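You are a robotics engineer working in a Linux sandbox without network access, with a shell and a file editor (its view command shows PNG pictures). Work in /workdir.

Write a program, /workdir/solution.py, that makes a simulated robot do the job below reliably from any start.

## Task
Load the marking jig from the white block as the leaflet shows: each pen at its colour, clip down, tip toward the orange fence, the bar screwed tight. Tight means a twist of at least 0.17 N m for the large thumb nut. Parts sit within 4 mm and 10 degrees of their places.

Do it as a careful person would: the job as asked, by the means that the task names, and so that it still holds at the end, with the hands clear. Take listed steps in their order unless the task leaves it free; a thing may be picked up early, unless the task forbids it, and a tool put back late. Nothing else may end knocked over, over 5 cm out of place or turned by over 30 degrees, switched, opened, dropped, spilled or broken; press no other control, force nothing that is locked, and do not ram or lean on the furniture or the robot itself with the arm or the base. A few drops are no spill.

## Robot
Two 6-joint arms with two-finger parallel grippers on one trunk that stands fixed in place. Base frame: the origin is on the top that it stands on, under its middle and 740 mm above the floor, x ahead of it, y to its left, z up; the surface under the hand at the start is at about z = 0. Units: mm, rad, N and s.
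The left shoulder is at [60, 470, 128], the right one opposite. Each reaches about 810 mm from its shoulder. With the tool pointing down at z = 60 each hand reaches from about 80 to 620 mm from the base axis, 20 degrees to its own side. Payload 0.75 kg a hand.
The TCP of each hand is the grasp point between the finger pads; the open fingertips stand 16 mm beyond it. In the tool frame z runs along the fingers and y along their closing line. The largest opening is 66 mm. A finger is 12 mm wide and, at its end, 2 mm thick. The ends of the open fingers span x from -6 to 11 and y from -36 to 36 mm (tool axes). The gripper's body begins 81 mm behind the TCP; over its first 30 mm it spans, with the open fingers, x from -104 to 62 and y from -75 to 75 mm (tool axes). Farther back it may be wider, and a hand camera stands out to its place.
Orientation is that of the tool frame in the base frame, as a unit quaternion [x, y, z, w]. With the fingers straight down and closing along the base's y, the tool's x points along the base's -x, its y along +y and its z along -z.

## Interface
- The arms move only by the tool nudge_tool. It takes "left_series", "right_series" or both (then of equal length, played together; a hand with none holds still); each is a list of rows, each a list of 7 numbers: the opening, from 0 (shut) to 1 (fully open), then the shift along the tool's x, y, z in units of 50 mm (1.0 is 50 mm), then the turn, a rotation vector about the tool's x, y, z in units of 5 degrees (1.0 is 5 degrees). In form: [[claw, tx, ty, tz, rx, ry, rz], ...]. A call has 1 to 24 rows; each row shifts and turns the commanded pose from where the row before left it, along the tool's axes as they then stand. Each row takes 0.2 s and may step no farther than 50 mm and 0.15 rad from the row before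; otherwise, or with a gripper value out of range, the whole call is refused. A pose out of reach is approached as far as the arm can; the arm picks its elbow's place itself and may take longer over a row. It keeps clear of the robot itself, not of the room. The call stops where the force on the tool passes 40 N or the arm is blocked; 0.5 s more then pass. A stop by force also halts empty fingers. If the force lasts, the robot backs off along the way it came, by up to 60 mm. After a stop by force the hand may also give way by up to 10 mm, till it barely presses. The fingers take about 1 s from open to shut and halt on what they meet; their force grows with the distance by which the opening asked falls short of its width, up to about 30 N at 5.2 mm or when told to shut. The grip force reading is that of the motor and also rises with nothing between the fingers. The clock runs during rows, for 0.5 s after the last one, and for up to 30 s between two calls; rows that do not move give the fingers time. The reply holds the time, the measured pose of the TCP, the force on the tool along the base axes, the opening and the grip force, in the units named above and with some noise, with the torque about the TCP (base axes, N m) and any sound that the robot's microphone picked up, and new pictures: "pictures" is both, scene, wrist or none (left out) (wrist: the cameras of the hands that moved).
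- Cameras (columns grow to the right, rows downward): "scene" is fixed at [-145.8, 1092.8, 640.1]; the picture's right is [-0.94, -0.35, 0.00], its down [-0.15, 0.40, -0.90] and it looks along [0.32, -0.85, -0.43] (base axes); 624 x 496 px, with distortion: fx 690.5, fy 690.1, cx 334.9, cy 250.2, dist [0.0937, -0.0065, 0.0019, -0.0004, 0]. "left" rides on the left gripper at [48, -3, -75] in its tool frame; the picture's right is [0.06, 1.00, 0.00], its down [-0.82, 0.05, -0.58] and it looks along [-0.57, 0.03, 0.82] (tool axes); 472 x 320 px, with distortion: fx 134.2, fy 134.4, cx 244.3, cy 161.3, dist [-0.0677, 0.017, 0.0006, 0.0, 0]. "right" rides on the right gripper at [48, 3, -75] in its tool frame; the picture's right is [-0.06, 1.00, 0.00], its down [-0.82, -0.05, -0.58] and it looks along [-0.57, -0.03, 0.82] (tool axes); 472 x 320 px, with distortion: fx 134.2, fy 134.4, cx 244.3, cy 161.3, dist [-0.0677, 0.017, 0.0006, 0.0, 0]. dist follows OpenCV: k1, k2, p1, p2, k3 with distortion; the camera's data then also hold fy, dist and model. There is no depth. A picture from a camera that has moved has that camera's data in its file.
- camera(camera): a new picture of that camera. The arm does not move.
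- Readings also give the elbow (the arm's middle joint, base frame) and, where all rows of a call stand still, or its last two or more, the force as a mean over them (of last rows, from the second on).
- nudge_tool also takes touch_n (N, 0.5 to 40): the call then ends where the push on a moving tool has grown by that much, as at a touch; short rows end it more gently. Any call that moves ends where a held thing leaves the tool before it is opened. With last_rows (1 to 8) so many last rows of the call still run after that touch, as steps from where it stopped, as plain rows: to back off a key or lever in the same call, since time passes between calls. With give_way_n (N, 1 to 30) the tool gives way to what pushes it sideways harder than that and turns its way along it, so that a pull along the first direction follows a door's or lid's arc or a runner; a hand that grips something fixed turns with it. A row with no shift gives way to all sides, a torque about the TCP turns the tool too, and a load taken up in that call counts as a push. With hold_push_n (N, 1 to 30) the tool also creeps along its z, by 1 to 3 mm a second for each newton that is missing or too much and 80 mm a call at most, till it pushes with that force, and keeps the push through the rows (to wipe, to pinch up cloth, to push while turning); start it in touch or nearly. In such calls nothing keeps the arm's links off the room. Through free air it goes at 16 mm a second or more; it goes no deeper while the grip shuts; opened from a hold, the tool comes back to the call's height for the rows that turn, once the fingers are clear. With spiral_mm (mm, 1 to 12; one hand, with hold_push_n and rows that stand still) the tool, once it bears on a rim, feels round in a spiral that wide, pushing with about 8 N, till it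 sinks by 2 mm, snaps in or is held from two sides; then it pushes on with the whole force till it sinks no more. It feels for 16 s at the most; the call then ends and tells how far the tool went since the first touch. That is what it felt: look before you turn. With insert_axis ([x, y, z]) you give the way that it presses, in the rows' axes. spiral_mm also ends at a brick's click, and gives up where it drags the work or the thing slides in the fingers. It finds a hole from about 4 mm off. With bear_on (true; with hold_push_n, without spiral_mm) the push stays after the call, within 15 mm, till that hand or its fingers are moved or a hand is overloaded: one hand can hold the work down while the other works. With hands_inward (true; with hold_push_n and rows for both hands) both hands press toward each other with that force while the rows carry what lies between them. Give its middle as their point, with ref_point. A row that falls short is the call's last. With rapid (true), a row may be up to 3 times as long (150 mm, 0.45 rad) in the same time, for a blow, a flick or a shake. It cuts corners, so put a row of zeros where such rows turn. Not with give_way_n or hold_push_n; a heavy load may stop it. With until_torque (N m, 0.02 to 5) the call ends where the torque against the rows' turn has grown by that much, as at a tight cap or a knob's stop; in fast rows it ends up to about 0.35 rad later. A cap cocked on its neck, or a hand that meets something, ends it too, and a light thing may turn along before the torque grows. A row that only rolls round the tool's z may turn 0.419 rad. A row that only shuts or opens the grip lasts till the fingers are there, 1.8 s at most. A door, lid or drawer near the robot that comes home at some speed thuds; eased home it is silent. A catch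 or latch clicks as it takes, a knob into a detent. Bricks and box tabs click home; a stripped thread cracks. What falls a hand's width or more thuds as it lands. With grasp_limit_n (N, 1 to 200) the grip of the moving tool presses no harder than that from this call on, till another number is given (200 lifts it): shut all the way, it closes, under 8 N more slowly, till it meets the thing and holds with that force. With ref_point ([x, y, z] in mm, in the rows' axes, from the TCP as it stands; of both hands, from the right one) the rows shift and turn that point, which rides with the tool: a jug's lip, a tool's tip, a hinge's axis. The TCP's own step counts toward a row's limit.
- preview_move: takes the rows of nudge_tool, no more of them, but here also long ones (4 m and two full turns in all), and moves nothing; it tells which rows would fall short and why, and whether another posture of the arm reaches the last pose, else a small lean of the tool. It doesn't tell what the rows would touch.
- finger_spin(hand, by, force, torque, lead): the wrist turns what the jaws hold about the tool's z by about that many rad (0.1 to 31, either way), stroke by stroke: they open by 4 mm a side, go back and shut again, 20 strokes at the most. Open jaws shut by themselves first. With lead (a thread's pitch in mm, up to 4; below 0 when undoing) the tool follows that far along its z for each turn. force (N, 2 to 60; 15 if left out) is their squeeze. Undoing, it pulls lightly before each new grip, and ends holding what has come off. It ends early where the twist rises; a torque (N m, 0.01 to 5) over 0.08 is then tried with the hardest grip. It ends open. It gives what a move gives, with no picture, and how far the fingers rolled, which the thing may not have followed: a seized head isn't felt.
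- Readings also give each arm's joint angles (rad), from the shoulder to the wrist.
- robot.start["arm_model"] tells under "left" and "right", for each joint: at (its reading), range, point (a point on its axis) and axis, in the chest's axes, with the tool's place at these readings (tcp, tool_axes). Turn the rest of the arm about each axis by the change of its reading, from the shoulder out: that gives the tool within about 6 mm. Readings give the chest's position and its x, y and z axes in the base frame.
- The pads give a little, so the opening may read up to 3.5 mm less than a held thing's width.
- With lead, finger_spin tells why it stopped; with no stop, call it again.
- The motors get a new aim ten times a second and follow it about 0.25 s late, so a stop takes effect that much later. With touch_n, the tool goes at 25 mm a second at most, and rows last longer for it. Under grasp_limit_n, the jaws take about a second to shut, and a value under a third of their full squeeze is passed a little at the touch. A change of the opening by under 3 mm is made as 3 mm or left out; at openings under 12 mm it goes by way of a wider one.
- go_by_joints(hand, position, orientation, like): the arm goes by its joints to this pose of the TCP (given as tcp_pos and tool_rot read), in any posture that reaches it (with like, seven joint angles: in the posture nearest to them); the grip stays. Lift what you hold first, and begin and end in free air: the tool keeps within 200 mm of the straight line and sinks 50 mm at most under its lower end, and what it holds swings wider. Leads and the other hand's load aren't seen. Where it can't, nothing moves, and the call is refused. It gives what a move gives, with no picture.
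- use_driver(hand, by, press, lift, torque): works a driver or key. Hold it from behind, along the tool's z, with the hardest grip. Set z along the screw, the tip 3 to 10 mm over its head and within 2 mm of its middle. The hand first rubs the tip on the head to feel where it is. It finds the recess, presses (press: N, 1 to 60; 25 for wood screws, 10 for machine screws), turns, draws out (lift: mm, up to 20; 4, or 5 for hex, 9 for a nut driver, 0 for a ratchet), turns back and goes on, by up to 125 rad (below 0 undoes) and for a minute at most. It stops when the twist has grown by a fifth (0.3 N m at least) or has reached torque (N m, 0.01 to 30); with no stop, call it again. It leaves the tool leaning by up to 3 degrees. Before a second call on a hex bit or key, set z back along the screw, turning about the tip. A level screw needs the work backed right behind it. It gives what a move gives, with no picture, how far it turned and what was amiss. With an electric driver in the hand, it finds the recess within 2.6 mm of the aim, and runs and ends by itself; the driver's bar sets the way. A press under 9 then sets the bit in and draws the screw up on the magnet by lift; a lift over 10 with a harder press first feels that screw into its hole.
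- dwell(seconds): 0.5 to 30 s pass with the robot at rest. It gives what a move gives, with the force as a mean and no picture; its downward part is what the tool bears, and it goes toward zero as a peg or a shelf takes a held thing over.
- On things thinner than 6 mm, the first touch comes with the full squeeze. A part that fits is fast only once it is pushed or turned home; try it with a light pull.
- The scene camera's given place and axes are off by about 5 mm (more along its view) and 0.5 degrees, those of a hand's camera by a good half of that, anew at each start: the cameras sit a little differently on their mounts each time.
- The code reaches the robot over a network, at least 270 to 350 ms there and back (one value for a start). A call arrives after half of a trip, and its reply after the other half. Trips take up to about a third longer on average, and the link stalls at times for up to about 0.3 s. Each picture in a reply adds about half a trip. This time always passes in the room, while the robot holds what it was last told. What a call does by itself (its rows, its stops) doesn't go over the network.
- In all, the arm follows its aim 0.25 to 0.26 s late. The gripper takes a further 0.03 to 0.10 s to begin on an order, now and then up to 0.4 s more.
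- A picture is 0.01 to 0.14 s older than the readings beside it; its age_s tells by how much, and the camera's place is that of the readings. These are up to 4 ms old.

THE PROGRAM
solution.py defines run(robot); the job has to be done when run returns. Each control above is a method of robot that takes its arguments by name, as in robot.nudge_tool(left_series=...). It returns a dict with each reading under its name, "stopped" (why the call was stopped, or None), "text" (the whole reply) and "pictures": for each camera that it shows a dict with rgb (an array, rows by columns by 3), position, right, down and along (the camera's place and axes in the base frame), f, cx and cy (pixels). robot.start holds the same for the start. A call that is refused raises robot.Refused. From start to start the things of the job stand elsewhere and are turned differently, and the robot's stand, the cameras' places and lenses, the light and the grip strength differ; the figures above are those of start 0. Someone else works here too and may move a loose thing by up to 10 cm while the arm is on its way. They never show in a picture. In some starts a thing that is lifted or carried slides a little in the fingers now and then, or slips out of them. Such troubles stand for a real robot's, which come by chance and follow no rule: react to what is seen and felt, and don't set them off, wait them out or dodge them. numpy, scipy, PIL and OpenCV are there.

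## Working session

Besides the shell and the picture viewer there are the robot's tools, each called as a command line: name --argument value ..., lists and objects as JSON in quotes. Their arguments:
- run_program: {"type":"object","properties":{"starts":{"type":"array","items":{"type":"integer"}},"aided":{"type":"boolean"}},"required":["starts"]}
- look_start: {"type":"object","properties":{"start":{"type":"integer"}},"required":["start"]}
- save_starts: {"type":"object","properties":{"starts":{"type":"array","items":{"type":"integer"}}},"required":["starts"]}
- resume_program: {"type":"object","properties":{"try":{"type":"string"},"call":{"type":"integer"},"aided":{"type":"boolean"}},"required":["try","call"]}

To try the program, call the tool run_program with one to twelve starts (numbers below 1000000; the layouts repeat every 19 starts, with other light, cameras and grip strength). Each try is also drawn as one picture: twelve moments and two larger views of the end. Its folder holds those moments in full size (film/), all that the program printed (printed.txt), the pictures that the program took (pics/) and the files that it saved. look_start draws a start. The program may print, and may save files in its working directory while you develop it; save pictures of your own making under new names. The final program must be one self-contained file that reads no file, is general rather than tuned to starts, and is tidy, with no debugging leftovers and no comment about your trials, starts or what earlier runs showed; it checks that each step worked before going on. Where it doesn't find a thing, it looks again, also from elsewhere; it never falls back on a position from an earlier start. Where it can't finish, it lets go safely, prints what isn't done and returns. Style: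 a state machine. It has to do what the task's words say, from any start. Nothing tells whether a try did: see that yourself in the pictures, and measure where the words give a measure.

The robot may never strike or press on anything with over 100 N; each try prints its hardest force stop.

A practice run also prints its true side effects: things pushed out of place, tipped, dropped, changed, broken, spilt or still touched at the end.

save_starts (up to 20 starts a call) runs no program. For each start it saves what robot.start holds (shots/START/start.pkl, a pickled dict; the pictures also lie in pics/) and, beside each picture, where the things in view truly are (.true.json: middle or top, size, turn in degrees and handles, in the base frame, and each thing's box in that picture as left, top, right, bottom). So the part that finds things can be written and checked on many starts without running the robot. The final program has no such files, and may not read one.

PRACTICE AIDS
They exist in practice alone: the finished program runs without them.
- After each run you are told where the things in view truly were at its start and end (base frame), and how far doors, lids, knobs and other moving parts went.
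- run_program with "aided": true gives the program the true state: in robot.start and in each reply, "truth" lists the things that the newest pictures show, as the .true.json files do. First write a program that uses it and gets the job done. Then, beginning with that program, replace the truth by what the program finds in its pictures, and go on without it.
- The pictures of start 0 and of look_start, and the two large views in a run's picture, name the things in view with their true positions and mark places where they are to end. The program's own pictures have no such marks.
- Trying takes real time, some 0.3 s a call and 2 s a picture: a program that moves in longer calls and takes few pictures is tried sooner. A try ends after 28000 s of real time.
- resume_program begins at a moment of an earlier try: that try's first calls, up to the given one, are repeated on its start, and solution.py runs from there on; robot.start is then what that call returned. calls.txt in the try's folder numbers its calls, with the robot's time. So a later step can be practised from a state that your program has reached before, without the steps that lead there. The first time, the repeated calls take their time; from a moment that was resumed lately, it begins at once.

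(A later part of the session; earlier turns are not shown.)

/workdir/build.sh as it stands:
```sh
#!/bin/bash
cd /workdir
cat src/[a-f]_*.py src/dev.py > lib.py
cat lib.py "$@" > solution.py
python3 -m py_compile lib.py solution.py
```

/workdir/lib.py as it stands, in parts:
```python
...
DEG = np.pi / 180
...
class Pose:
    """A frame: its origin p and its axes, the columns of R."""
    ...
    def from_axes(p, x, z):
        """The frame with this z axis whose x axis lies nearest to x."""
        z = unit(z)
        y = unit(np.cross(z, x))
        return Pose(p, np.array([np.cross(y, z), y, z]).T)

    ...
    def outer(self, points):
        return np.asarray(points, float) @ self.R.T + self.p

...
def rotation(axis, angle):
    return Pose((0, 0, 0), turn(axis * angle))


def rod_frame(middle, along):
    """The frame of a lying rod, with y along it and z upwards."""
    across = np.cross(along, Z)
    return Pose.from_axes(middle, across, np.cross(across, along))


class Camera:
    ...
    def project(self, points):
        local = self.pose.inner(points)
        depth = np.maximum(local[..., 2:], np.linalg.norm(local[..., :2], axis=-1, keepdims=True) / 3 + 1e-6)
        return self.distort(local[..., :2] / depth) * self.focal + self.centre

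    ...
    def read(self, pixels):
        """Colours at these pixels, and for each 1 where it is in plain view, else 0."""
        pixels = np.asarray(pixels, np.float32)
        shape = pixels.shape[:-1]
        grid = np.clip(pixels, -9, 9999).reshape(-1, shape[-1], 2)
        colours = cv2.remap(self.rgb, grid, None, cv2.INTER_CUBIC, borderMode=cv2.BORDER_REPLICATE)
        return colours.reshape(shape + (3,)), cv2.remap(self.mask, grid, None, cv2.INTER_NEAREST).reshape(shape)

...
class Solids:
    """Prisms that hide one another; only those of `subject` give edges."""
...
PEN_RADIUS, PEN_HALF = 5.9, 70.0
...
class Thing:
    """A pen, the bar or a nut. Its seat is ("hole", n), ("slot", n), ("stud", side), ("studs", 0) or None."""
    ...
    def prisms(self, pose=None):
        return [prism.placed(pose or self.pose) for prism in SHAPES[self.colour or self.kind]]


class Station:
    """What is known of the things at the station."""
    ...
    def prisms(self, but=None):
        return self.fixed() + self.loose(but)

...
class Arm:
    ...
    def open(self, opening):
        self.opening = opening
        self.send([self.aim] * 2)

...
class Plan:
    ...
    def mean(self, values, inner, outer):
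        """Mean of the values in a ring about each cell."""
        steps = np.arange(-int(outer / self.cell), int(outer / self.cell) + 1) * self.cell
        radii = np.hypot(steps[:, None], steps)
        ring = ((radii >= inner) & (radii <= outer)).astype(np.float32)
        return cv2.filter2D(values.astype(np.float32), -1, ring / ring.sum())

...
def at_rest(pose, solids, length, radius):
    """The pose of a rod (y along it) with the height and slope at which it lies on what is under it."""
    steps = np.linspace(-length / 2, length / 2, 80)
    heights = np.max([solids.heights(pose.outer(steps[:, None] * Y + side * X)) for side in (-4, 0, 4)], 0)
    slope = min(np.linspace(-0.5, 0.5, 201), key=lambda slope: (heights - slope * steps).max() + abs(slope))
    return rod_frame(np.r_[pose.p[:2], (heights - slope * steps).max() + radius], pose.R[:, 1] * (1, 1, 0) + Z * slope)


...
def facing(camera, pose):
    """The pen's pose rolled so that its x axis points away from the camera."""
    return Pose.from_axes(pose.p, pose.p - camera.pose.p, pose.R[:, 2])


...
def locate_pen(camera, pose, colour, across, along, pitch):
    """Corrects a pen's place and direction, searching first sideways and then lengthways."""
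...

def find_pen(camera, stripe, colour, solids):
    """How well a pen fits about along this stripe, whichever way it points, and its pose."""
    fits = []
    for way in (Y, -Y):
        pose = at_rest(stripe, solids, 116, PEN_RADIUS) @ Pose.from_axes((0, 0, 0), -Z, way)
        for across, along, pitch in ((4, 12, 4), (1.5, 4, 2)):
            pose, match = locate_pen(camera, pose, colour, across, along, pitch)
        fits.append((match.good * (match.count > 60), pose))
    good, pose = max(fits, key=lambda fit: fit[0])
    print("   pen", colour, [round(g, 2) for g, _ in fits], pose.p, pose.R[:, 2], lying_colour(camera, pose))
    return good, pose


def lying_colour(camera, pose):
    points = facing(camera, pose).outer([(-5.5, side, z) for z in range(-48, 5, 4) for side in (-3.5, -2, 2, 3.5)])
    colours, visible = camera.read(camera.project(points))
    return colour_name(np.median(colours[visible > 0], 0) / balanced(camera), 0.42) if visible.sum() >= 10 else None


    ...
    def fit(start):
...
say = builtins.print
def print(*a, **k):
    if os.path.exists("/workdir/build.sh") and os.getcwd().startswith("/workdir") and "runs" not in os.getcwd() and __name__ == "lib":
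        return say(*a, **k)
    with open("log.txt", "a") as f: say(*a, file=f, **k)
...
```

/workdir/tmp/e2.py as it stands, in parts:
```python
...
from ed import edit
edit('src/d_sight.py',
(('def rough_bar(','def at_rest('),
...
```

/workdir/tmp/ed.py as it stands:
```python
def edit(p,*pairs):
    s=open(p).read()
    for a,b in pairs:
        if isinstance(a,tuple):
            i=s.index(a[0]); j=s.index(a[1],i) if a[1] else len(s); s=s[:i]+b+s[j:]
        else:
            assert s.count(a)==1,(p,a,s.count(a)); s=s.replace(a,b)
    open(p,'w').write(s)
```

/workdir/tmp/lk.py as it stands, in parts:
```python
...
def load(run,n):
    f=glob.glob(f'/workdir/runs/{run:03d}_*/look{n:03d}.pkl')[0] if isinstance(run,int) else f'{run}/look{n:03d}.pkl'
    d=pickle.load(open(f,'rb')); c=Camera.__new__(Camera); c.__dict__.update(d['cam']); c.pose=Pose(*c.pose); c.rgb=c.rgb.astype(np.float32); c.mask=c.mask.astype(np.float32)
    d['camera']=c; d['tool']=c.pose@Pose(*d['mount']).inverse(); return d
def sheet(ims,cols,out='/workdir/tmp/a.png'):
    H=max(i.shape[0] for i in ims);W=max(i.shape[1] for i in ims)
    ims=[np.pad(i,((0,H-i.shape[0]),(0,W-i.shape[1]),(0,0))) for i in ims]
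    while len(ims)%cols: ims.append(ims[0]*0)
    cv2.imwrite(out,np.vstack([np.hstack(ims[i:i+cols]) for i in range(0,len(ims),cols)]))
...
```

```bash
cd /workdir; python3 - <<'E'
import sys; sys.path.insert(0,'/workdir/tmp')
from ed import edit
edit('src/d_sight.py',
(("def find_pen(","def lying_colour"),'''def dottedness(camera, pose):
    """How clearly a pen shows its dots on the half towards the tip: below 0 if that is plain, 0 if it is hidden."""
    along, around = np.meshgrid(np.arange(9, 45, 0.5), np.arange(-45, 46, 5) * DEG)
    points = facing(camera, pose).outer(np.stack([-5.8 * np.cos(around), 5.8 * np.sin(around), along], -1))
    colours, visible = camera.read(camera.project(points))
    shades = colours.min(-1) * visible
    shades -= visible * shades.sum(1, keepdims=True) / (visible.sum(1, keepdims=True) + 1e-6)
    waves = [abs((shades * np.exp(1j * (2 * np.pi * along / 10.35 + count * around))).sum()) for count in (6, -6)]
    return visible.mean() * (min(waves) / (np.abs(shades).sum() + 1) - 0.18)


def which_way(camera, pose):
    """Above 0 if the pen's dots agree with the way that it points in this pose, below 0 if it points the other way."""
    return dottedness(camera, pose) - dottedness(camera, pose @ rotation(X, np.pi))


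def find_pen(camera, stripe, colour, solids):
    """How well a pen fits about along this stripe, whichever way it points, and its pose."""
    fits = []
    for way in (Y, -Y):
        pose = at_rest(stripe, solids, 116, PEN_RADIUS) @ Pose.from_axes((0, 0, 0), -Z, way)
        for across, along, pitch in ((4, 12, 4), (1.5, 4, 2)):
            pose, match = locate_pen(camera, pose, colour, across, along, pitch)
        fits.append((match.good * (match.count > 60), pose))
    good, pose = max(fits, key=lambda fit: fit[0] + which_way(camera, fit[1]))
    print("   pen", colour, [(round(float(g), 2), round(float(which_way(camera, p)), 2)) for g, p in fits], pose.p, pose.R[:, 2], lying_colour(camera, pose))
    return good, pose


'''))
E
./build.sh; cat > tmp/t8.py <<'E'
import sys,re; sys.path.insert(0,'/workdir/tmp')
from lk import *
import lib; lib.print=lambda *a,**k:None
from collections import defaultdict
R=defaultdict(list)
for d in sorted(glob.glob('/workdir/runs/03[56]_*')):
    txt=open(d+'/log.txt').read()
    for m in re.finditer(r'== (?:check_pens|reach_for_bar)(.*?)\n==',txt,re.S):
        for n in re.findall(r'look (\d+) ',m[1]):
            D=load(d,int(n)); c=D['camera']
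            for k,p,Rm,col,seat in D['things']:
                if k!='pen' or not seat or seat[0]!='slot': continue
                pose=Pose(p,Rm); dist=np.linalg.norm(p-c.pose.p)
                if dist>260 or np.linalg.norm((p-c.pose.p)[:2])>0.6*dist: continue
                pose,mt=locate_pen(c,pose,col,1.5,3,1)
                if mt.count<60: continue
                R[(col if col in('grey','black') else 'tint',int(dist//50)*50)].append((dottedness(c,pose),dottedness(c,pose@rotation(X,np.pi))))
for k in sorted(R):
    a=np.array(R[k]); print(k,len(a),np.percentile(a[:,0],[0,10,50]),np.percentile(a[:,1],[50,90,100]),np.percentile(a[:,0]-a[:,1],[0,5,50]))
E
python3 tmp/t8.py
```

```text
('black', 100) 28 [0.26 0.29 0.32] [-0.14 -0.    0.  ] [0.26 0.3  0.45]
('grey', 100) 51 [0.13 0.2  0.27] [0.   0.   0.02] [0.13 0.19 0.27]
('grey', 150) 4 [0.17 0.17 0.23] [-0.  0.  0.] [0.17 0.17 0.23]
('tint', 100) 167 [0.25 0.28 0.31] [0.   0.   0.02] [0.25 0.27 0.32]
('tint', 150) 66 [0.25 0.27 0.3 ] [-0.01  0.01  0.04] [0.25 0.27 0.31]
```

```bash
cd /workdir; cat > tmp/t9.py <<'E'
import sys,re; sys.path.insert(0,'/workdir/tmp')
from lk import *
import lib
out=[]
lib.print=lambda *a,**k: out.append(a) if a[0]=="   pen" else None
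for d in sorted(glob.glob('/workdir/runs/03[0-6]_*')):
    n=None
    for l in open(d+'/log.txt'):
        m=re.match(r'look (\d+) ',l)
        if m: n=int(m[1])
        m=re.match(r'   pen (\w+) \[(.*?)\] \[([-\d. e+]*)\] \[([-\d. e+]*)\]',l)
        if not m: continue
        gs=[float(x) for x in re.findall(r'\d\.\d+',m[2])]
        if max(gs)<0.55: continue
        D=load(d,n); st=Station(); st.strip=D['strip']
        p=np.array(m[3].split(),float); ax=np.array(m[4].split(),float)
        st.things=[Thing(k,Pose(q,R),col,seat) for k,q,R,col,seat in D['things'] if seat or k!='pen']
        good,pose=find_pen(D['camera'],rod_frame(p,ax),m[1],Solids(st.prisms()))
        T=[t for t in D['truth'] if 'thick' in t['name']]; t=min(T,key=lambda t:np.linalg.norm(t['centre']-pose.p)) if T else None
        say(d[-11:],n,m[1],out[-1][2],'FLIP' if pose.R[:,2]@ax<0 else '', t and (pose.p-t['centre']).round(), t and (p-t['centre']).round())
E
python3 tmp/t9.py | sed 's/  */ /g'
```

```text
030_start84 33 blue [(0.77, 0.44), (0.58, -0.37)] [-0. -1. 2.] [-0. -2. 2.]
030_start84 34 blue [(0.8, 0.41), (0.74, -0.36)] [-0. -2. 1.] [-0. -2. 1.]
030_start85 57 red [(0.92, 0.43), (0.77, -0.33)] [ 1. -1. -2.] [ 1. -1. -2.]
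030_start85 58 red [(0.83, 0.43), (0.72, -0.34)] [ 0. -1. -2.] [ 0. -1. -2.]
030_start86 75 grey [(0.6, 0.19), (0.0, 0.11)] [-16. 3. 5.] [-5. 7. 12.]
030_start86 75 grey [(0.62, 0.23), (0.0, -0.24)] [-2. 7. 11.] [-2. 6. 10.]
030_start86 77 grey [(0.51, 0.05), (0.49, 0.04)] [19. -1. 11.] [21. 2. -1.]
030_start86 77 grey [(0.78, 0.46), (0.66, -0.39)] [-0. -2. 5.] [ 0. -0. 3.]
030_start86 78 grey [(0.74, 0.33), (0.62, -0.18)] [-1. 1. 10.] [-2. 2. 12.]
030_start86 78 grey [(0.69, 0.3), (0.62, -0.31)] [-1. 0. 10.] [-2. 2. 13.]
030_start86 78 grey [(0.86, 0.4), (0.68, -0.27)] [ 0. -1. -1.] [ 0. -1. -0.]
030_start86 79 grey [(0.8, 0.3), (0.73, -0.28)] [ 0. -1. 1.] [0. 0. 3.]
030_start86 88 grey [(0.57, -0.31), (0.55, 0.13)] FLIP [ 1. 0. -0.] [ -0. 1. -12.]
030_start86 89 grey [(0.56, -0.15), (0.63, 0.13)] FLIP [-78. -24. -4.] [-78. -26. -3.]
030_start86 89 grey [(0.46, -0.16), (0.0, 0.13)] [29. -8. 12.] [ 29. -17. 14.]
030_start86 94 grey [(0.79, 0.18), (0.0, -0.19)] [1. 1. 2.] [-4. 4. 8.]
030_start86 94 grey [(0.64, 0.07), (0.0, 0.0)] [-1. 8. 9.] [-0. 6. 8.]
030_start86 94 grey [(0.83, 0.21), (0.0, 0.11)] [0. 0. 3.] [-0. 1. 3.]
030_start86 96 grey [(0.59, -0.14), (0.0, 0.14)] [ 0. -6. 12.] [ 0. -5. 10.]
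030_start86 97 grey [(0.74, 0.1), (0.71, -0.14)] [179. -61. -68.] [179. -55. -68.]
030_start87 60 green [(0.81, 0.43), (0.66, -0.35)] [-0. 0. 1.] [-0. 0. 1.]
030_start87 61 green [(0.76, 0.5), (0.74, -0.39)] [-0. -0. 2.] [-0. 0. 2.]
030_start87 96 grey [(0.56, 0.06), (0.47, 0.01)] [ 93. -35. -15.] [ 93. -35. -15.]
030_start87 98 grey [(0.69, 0.27), (0.68, -0.27)] [-5. 4. 10.] [-5. 4. 9.]
030_start87 98 grey [(0.86, 0.42), (0.69, -0.37)] [ 0. -1. -0.] [-5. 2. 7.]
030_start87 98 grey [(0.83, 0.39), (0.68, -0.37)] [-0. -0. -0.] [-0. 0. 2.]
030_start87 99 grey [(0.59, 0.38), (0.53, -0.23)] [ 3. 6. 10.] [2. 5. 9.]
030_start87 99 grey [(0.53, 0.09), (0.5, -0.01)] [ 8. 10. -0.] [ 7. 9. -2.]
030_start87 99 grey [(0.9, 0.44), (0.71, -0.39)] [ 0. -0. 1.] [ 0. -0. 1.]
030_start87 100 grey [(0.7, 0.06), (0.61, -0.07)] [19. 6. 10.] [19. 6. 10.]
030_start87 100 grey [(0.71, 0.03), (0.61, 0.02)] [32. -9. 16.] [33. -9. 9.]
030_start87 101 grey [(0.64, 0.04), (0.64, 0.02)] [35. 3. 14.] [35. 2. 8.]
030_start87 102 grey [(0.69, 0.03), (0.6, 0.03)] [35. -1. 13.] [35. -2. 13.]
030_start87 103 grey [(0.66, 0.04), (0.58, -0.01)] [35. -2. 10.] [35. -2. 10.]
030_start87 104 grey [(0.58, 0.02), (0.59, -0.02)] [34. -2. 13.] [34. -4. 13.]
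030_start87 105 grey [(0.62, 0.02), (0.66, 0.01)] FLIP [35. 2. 16.] [35. 21. 20.]
030_start87 106 grey [(0.63, 0.01), (0.63, 0.02)] FLIP [35. 8. 17.] [35. 3. 16.]
030_start87 107 grey [(0.62, -0.01), (0.62, 0.02)] FLIP [35. 5. 14.] [35. -0. 12.]
030_start87 116 grey [(0.63, -0.02), (0.65, 0.03)] FLIP [35. 2. 13.] [35. -2. 12.]
030_start87 117 grey [(0.59, 0.02), (0.61, 0.02)] FLIP [35. 1. 7.] [35. 1. 10.]
030_start87 118 grey [(0.61, 0.04), (0.56, -0.09)] [31. -2. 12.] [32. 0. 9.]
030_start87 129 grey [(0.62, 0.13), (0.56, -0.18)] [-10. 12. 6.] [-9. 15. 9.]
030_start87 133 grey [(0.6, 0.27), (0.0, 0.08)] [-16. -4. 8.] [-15. -1. 2.]
030_start87 133 grey [(0.62, 0.1), (0.0, 0.16)] [-27. -4. 8.] [-26. -3. 6.]
030_start87 134 grey [(0.86, 0.38), (0.73, -0.27)] [0. 1. 4.] [0. 1. 5.]
030_start87 134 grey [(0.82, 0.4), (0.79, -0.32)] [ 0. -0. 3.] [ 0. -0. 2.]
030_start87 134 grey [(0.9, 0.47), (0.75, -0.34)] [0. 0. 1.] [0. 0. 0.]
030_start87 135 grey [(0.71, 0.38), (0.68, -0.3)] [1. 3. 6.] [0. 4. 9.]
030_start87 135 grey [(0.7, -0.35), (0.73, 0.39)] FLIP [-1. 4. 11.] [-5. 4. 4.]
030_start87 135 grey [(0.64, 0.0), (0.61, 0.01)] [33. -7. 9.] [34. -9. 3.]
030_start87 136 grey [(0.61, 0.05), (0.65, 0.03)] FLIP [34. -8. 16.] [34. -5. 11.]
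030_start87 137 grey [(0.63, 0.02), (0.61, -0.02)] [34. -6. 11.] [34. -6. 11.]
030_start87 138 grey [(0.66, -0.05), (0.74, 0.06)] FLIP [32. 4. 13.] [33. 20. 9.]
030_start87 139 grey [(0.64, -0.11), (0.68, 0.11)] FLIP [38. -8. 15.] [36. -5. 7.]
030_start87 147 grey [(0.57, 0.03), (0.54, 0.03)] [33. 2. 12.] [33. 3. 8.]
030_start87 148 grey [(0.61, 0.02), (0.6, 0.01)] [33. 0. 12.] [33. 0. 12.]
030_start87 149 grey [(0.63, 0.01), (0.65, 0.02)] FLIP [28. 0. 15.] [29. 1. 12.]
030_start87 150 grey [(0.67, 0.05), (0.61, 0.02)] [31. 1. 13.] [30. -1. 15.]
030_start87 151 grey [(0.65, 0.02), (0.64, 0.01)] [32. -0. 16.] [33. -2. 11.]
030_start87 152 grey [(0.61, 0.03), (0.6, 0.0)] [33. 0. 16.] [33. 0. 16.]
030_start87 153 grey [(0.68, 0.02), (0.6, 0.03)] [33. 2. 17.] [33. 3. 14.]
030_start87 154 grey [(0.68, 0.1), (0.59, -0.03)] [33. -8. 8.] [34. -8. 4.]
030_start87 155 grey [(0.63, 0.02), (0.58, 0.04)] [34. -7. 15.] [34. -8. 14.]
030_start87 156 grey [(0.66, 0.02), (0.63, 0.01)] [33. 3. 11.] [33. 3. 7.]
030_start87 157 grey [(0.59, -0.0), (0.58, 0.02)] FLIP [33. -1. 15.] [33. 1. 13.]
030_start87 158 grey [(0.7, 0.06), (0.64, -0.09)] [30. 2. 11.] [30. 2. 11.]
030_start87 159 grey [(0.64, -0.08), (0.57, 0.0)] FLIP [28. -1. 17.] [31. -6. 10.]
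030_start87 160 grey [(0.68, 0.04), (0.64, 0.01)] [35. -1. 14.] [35. -1. 13.]
030_start87 161 grey [(0.64, 0.02), (0.61, -0.05)] [35. -6. 13.] [35. -5. 20.]
030_start87 162 grey [(0.74, 0.02), (0.61, 0.0)] [35. 0. 15.] [35. 2. 16.]
030_start87 163 grey [(0.63, 0.04), (0.64, 0.0)] [35. 2. 15.] [35. 1. 15.]
030_start87 164 grey [(0.64, -0.0), (0.62, 0.01)] [35. 0. 15.] [35. -1. 10.]
030_start87 165 grey [(0.68, 0.02), (0.6, 0.03)] [35. 3. 16.] [35. 3. 16.]
030_start87 166 grey [(0.67, 0.07), (0.58, -0.11)] [32. 2. 11.] [32. 2. 11.]
030_start87 167 grey [(0.65, 0.08), (0.63, 0.04)] [31. 2. 11.] [31. 2. 11.]
030_start87 168 grey [(0.64, -0.01), (0.69, -0.0)] FLIP [29. 0. 16.] [29. 3. 14.]
030_start87 169 grey [(0.64, 0.01), (0.66, 0.05)] FLIP [32. -1. 11.] [31. 5. 14.]
030_start87 170 grey [(0.63, -0.0), (0.6, -0.01)] [32. 6. 12.] [32. 6. 9.]
030_start87 171 grey [(0.64, 0.03), (0.64, 0.01)] [34. 2. 14.] [34. 1. 14.]
030_start87 172 grey [(0.68, 0.03), (0.59, -0.02)] [34. 0. 15.] [34. -1. 14.]
030_start88 34 blue [(0.7, 0.11), (0.59, -0.01)] [-10. 1. -2.] [-8. 0. -3.]
030_start88 36 blue [(0.62, 0.0), (0.65, 0.03)] FLIP [ 31. -48. 5.] [ 31. -53. 4.]
030_start88 36 blue [(0.67, 0.39), (0.62, -0.31)] [ 2. -2. 2.] [ 2. -2. -4.]
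030_start88 37 blue [(0.78, 0.46), (0.72, -0.39)] [ 2. -1. 0.] [ 2. -1. 0.]
030_start88 38 blue [(0.82, 0.47), (0.67, -0.21)] [ 2. -1. 0.] [ 2. -1. 0.]
033_start86 18 grey [(0.65, 0.15), (0.65, -0.17)] [ 3. 1. -9.] [ 2. 1. -4.]
033_start86 18 grey [(0.59, 0.04), (0.69, -0.03)] FLIP [ -4. -12. -5.] [-4. -7. -1.]
033_start86 19 grey [(0.65, 0.21), (0.56, -0.07)] [ 7. 1. -3.] [ 9. 1. -6.]
033_start86 20 grey [(0.65, 0.14), (0.57, -0.19)] [17. -0. 1.] [12. 0. -5.]
033_start86 21 grey [(0.58, 0.07), (0.56, 0.05)] [17. -2. -2.] [17. -2. -2.]
033_start86 31 grey [(0.66, 0.17), (0.63, -0.15)] [ 3. 1. -10.] [ 3. 1. -9.]
033_start86 42 grey [(0.64, 0.17), (0.6, -0.22)] [ 5. 1. -11.] [ 4. 1. -8.]
033_start86 42 grey [(0.69, -0.03), (0.61, 0.03)] [ -4. -12. -4.] [ -4. -13. -12.]
033_start86 43 grey [(0.55, -0.32), (0.48, 0.22)] FLIP [ 7. -1. -3.] [10. 0. 3.]
033_start86 44 grey [(0.59, -0.03), (0.59, 0.16)] FLIP [ 0. 1. -0.] [ 7. -2. -9.]
033_start86 55 grey [(0.61, 0.16), (0.66, -0.12)] [ 3. 1. -6.] [-2. 1. 6.]
033_start86 55 grey [(0.62, 0.01), (0.63, -0.03)] [-4. -7. -1.] [-4. -8. -1.]
033_start86 56 grey [(0.68, 0.32), (0.59, -0.28)] [-0. 2. 0.] [0. 2. 0.]
033_start86 57 grey [(0.71, 0.31), (0.58, -0.25)] [-1. 2. 1.] [-1. 2. 1.]
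034_start87 18 grey [(0.81, 0.38), (0.61, -0.38)] [ 1. -0. 1.] [ 1. -0. 1.]
034_start87 18 grey [(0.59, 0.02), (0.58, -0.02)] [ 32. -13. 13.] [ 31. -13. 15.]
034_start87 19 grey [(0.73, 0.37), (0.62, -0.33)] [ 1. -1. 1.] [ 2. -1. 1.]
035_start97 28 blue [(0.76, 0.49), (0.75, -0.46)] [ 0. -2. 2.] [ 0. -2. 2.]
035_start98 50 red [(0.77, 0.38), (0.74, -0.43)] [3. 1. 3.] [3. 1. 3.]
035_start98 51 red [(0.79, 0.37), (0.68, -0.34)] [2. 1. 0.] [2. 1. 0.]
36_start110 29 blue [(0.81, 0.4), (0.75, -0.4)] [2. 1. 3.] [2. 1. 3.]
36_start110 30 blue [(0.76, -0.42), (0.7, 0.43)] FLIP [2. 1. 1.] [-4. 1. 1.]
36_start110 31 blue [(0.74, 0.42), (0.72, -0.39)] [1. 1. 1.] [1. 1. 1.]
36_start110 35 blue [(0.78, -0.4), (0.75, 0.4)] FLIP [-1. 1. 2.] [-7. 1. 3.]
36_start110 36 blue [(0.72, 0.28), (0.71, -0.43)] [-15. 1. -1.] [-15. 1. -1.]
36_start110 37 blue [(0.73, -0.43), (0.65, 0.29)] FLIP [-14. 1. 1.] [-5. 1. 1.]
36_start110 38 blue [(0.74, -0.43), (0.67, 0.3)] FLIP [-15. 1. -0.] [-7. 1. 3.]
36_start110 42 blue [(0.78, 0.42), (0.78, -0.42)] [0. 1. 1.] [0. 1. 1.]
36_start110 43 blue [(0.72, -0.41), (0.64, 0.42)] FLIP [2. 0. 2.] [-6. 1. 1.]
36_start110 44 blue [(0.75, -0.43), (0.7, 0.31)] FLIP [-14. 1. 0.] [-4. 1. 3.]
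36_start110 45 blue [(0.75, -0.44), (0.73, 0.44)] FLIP [1. 0. 1.] [-4. 1. 2.]
```

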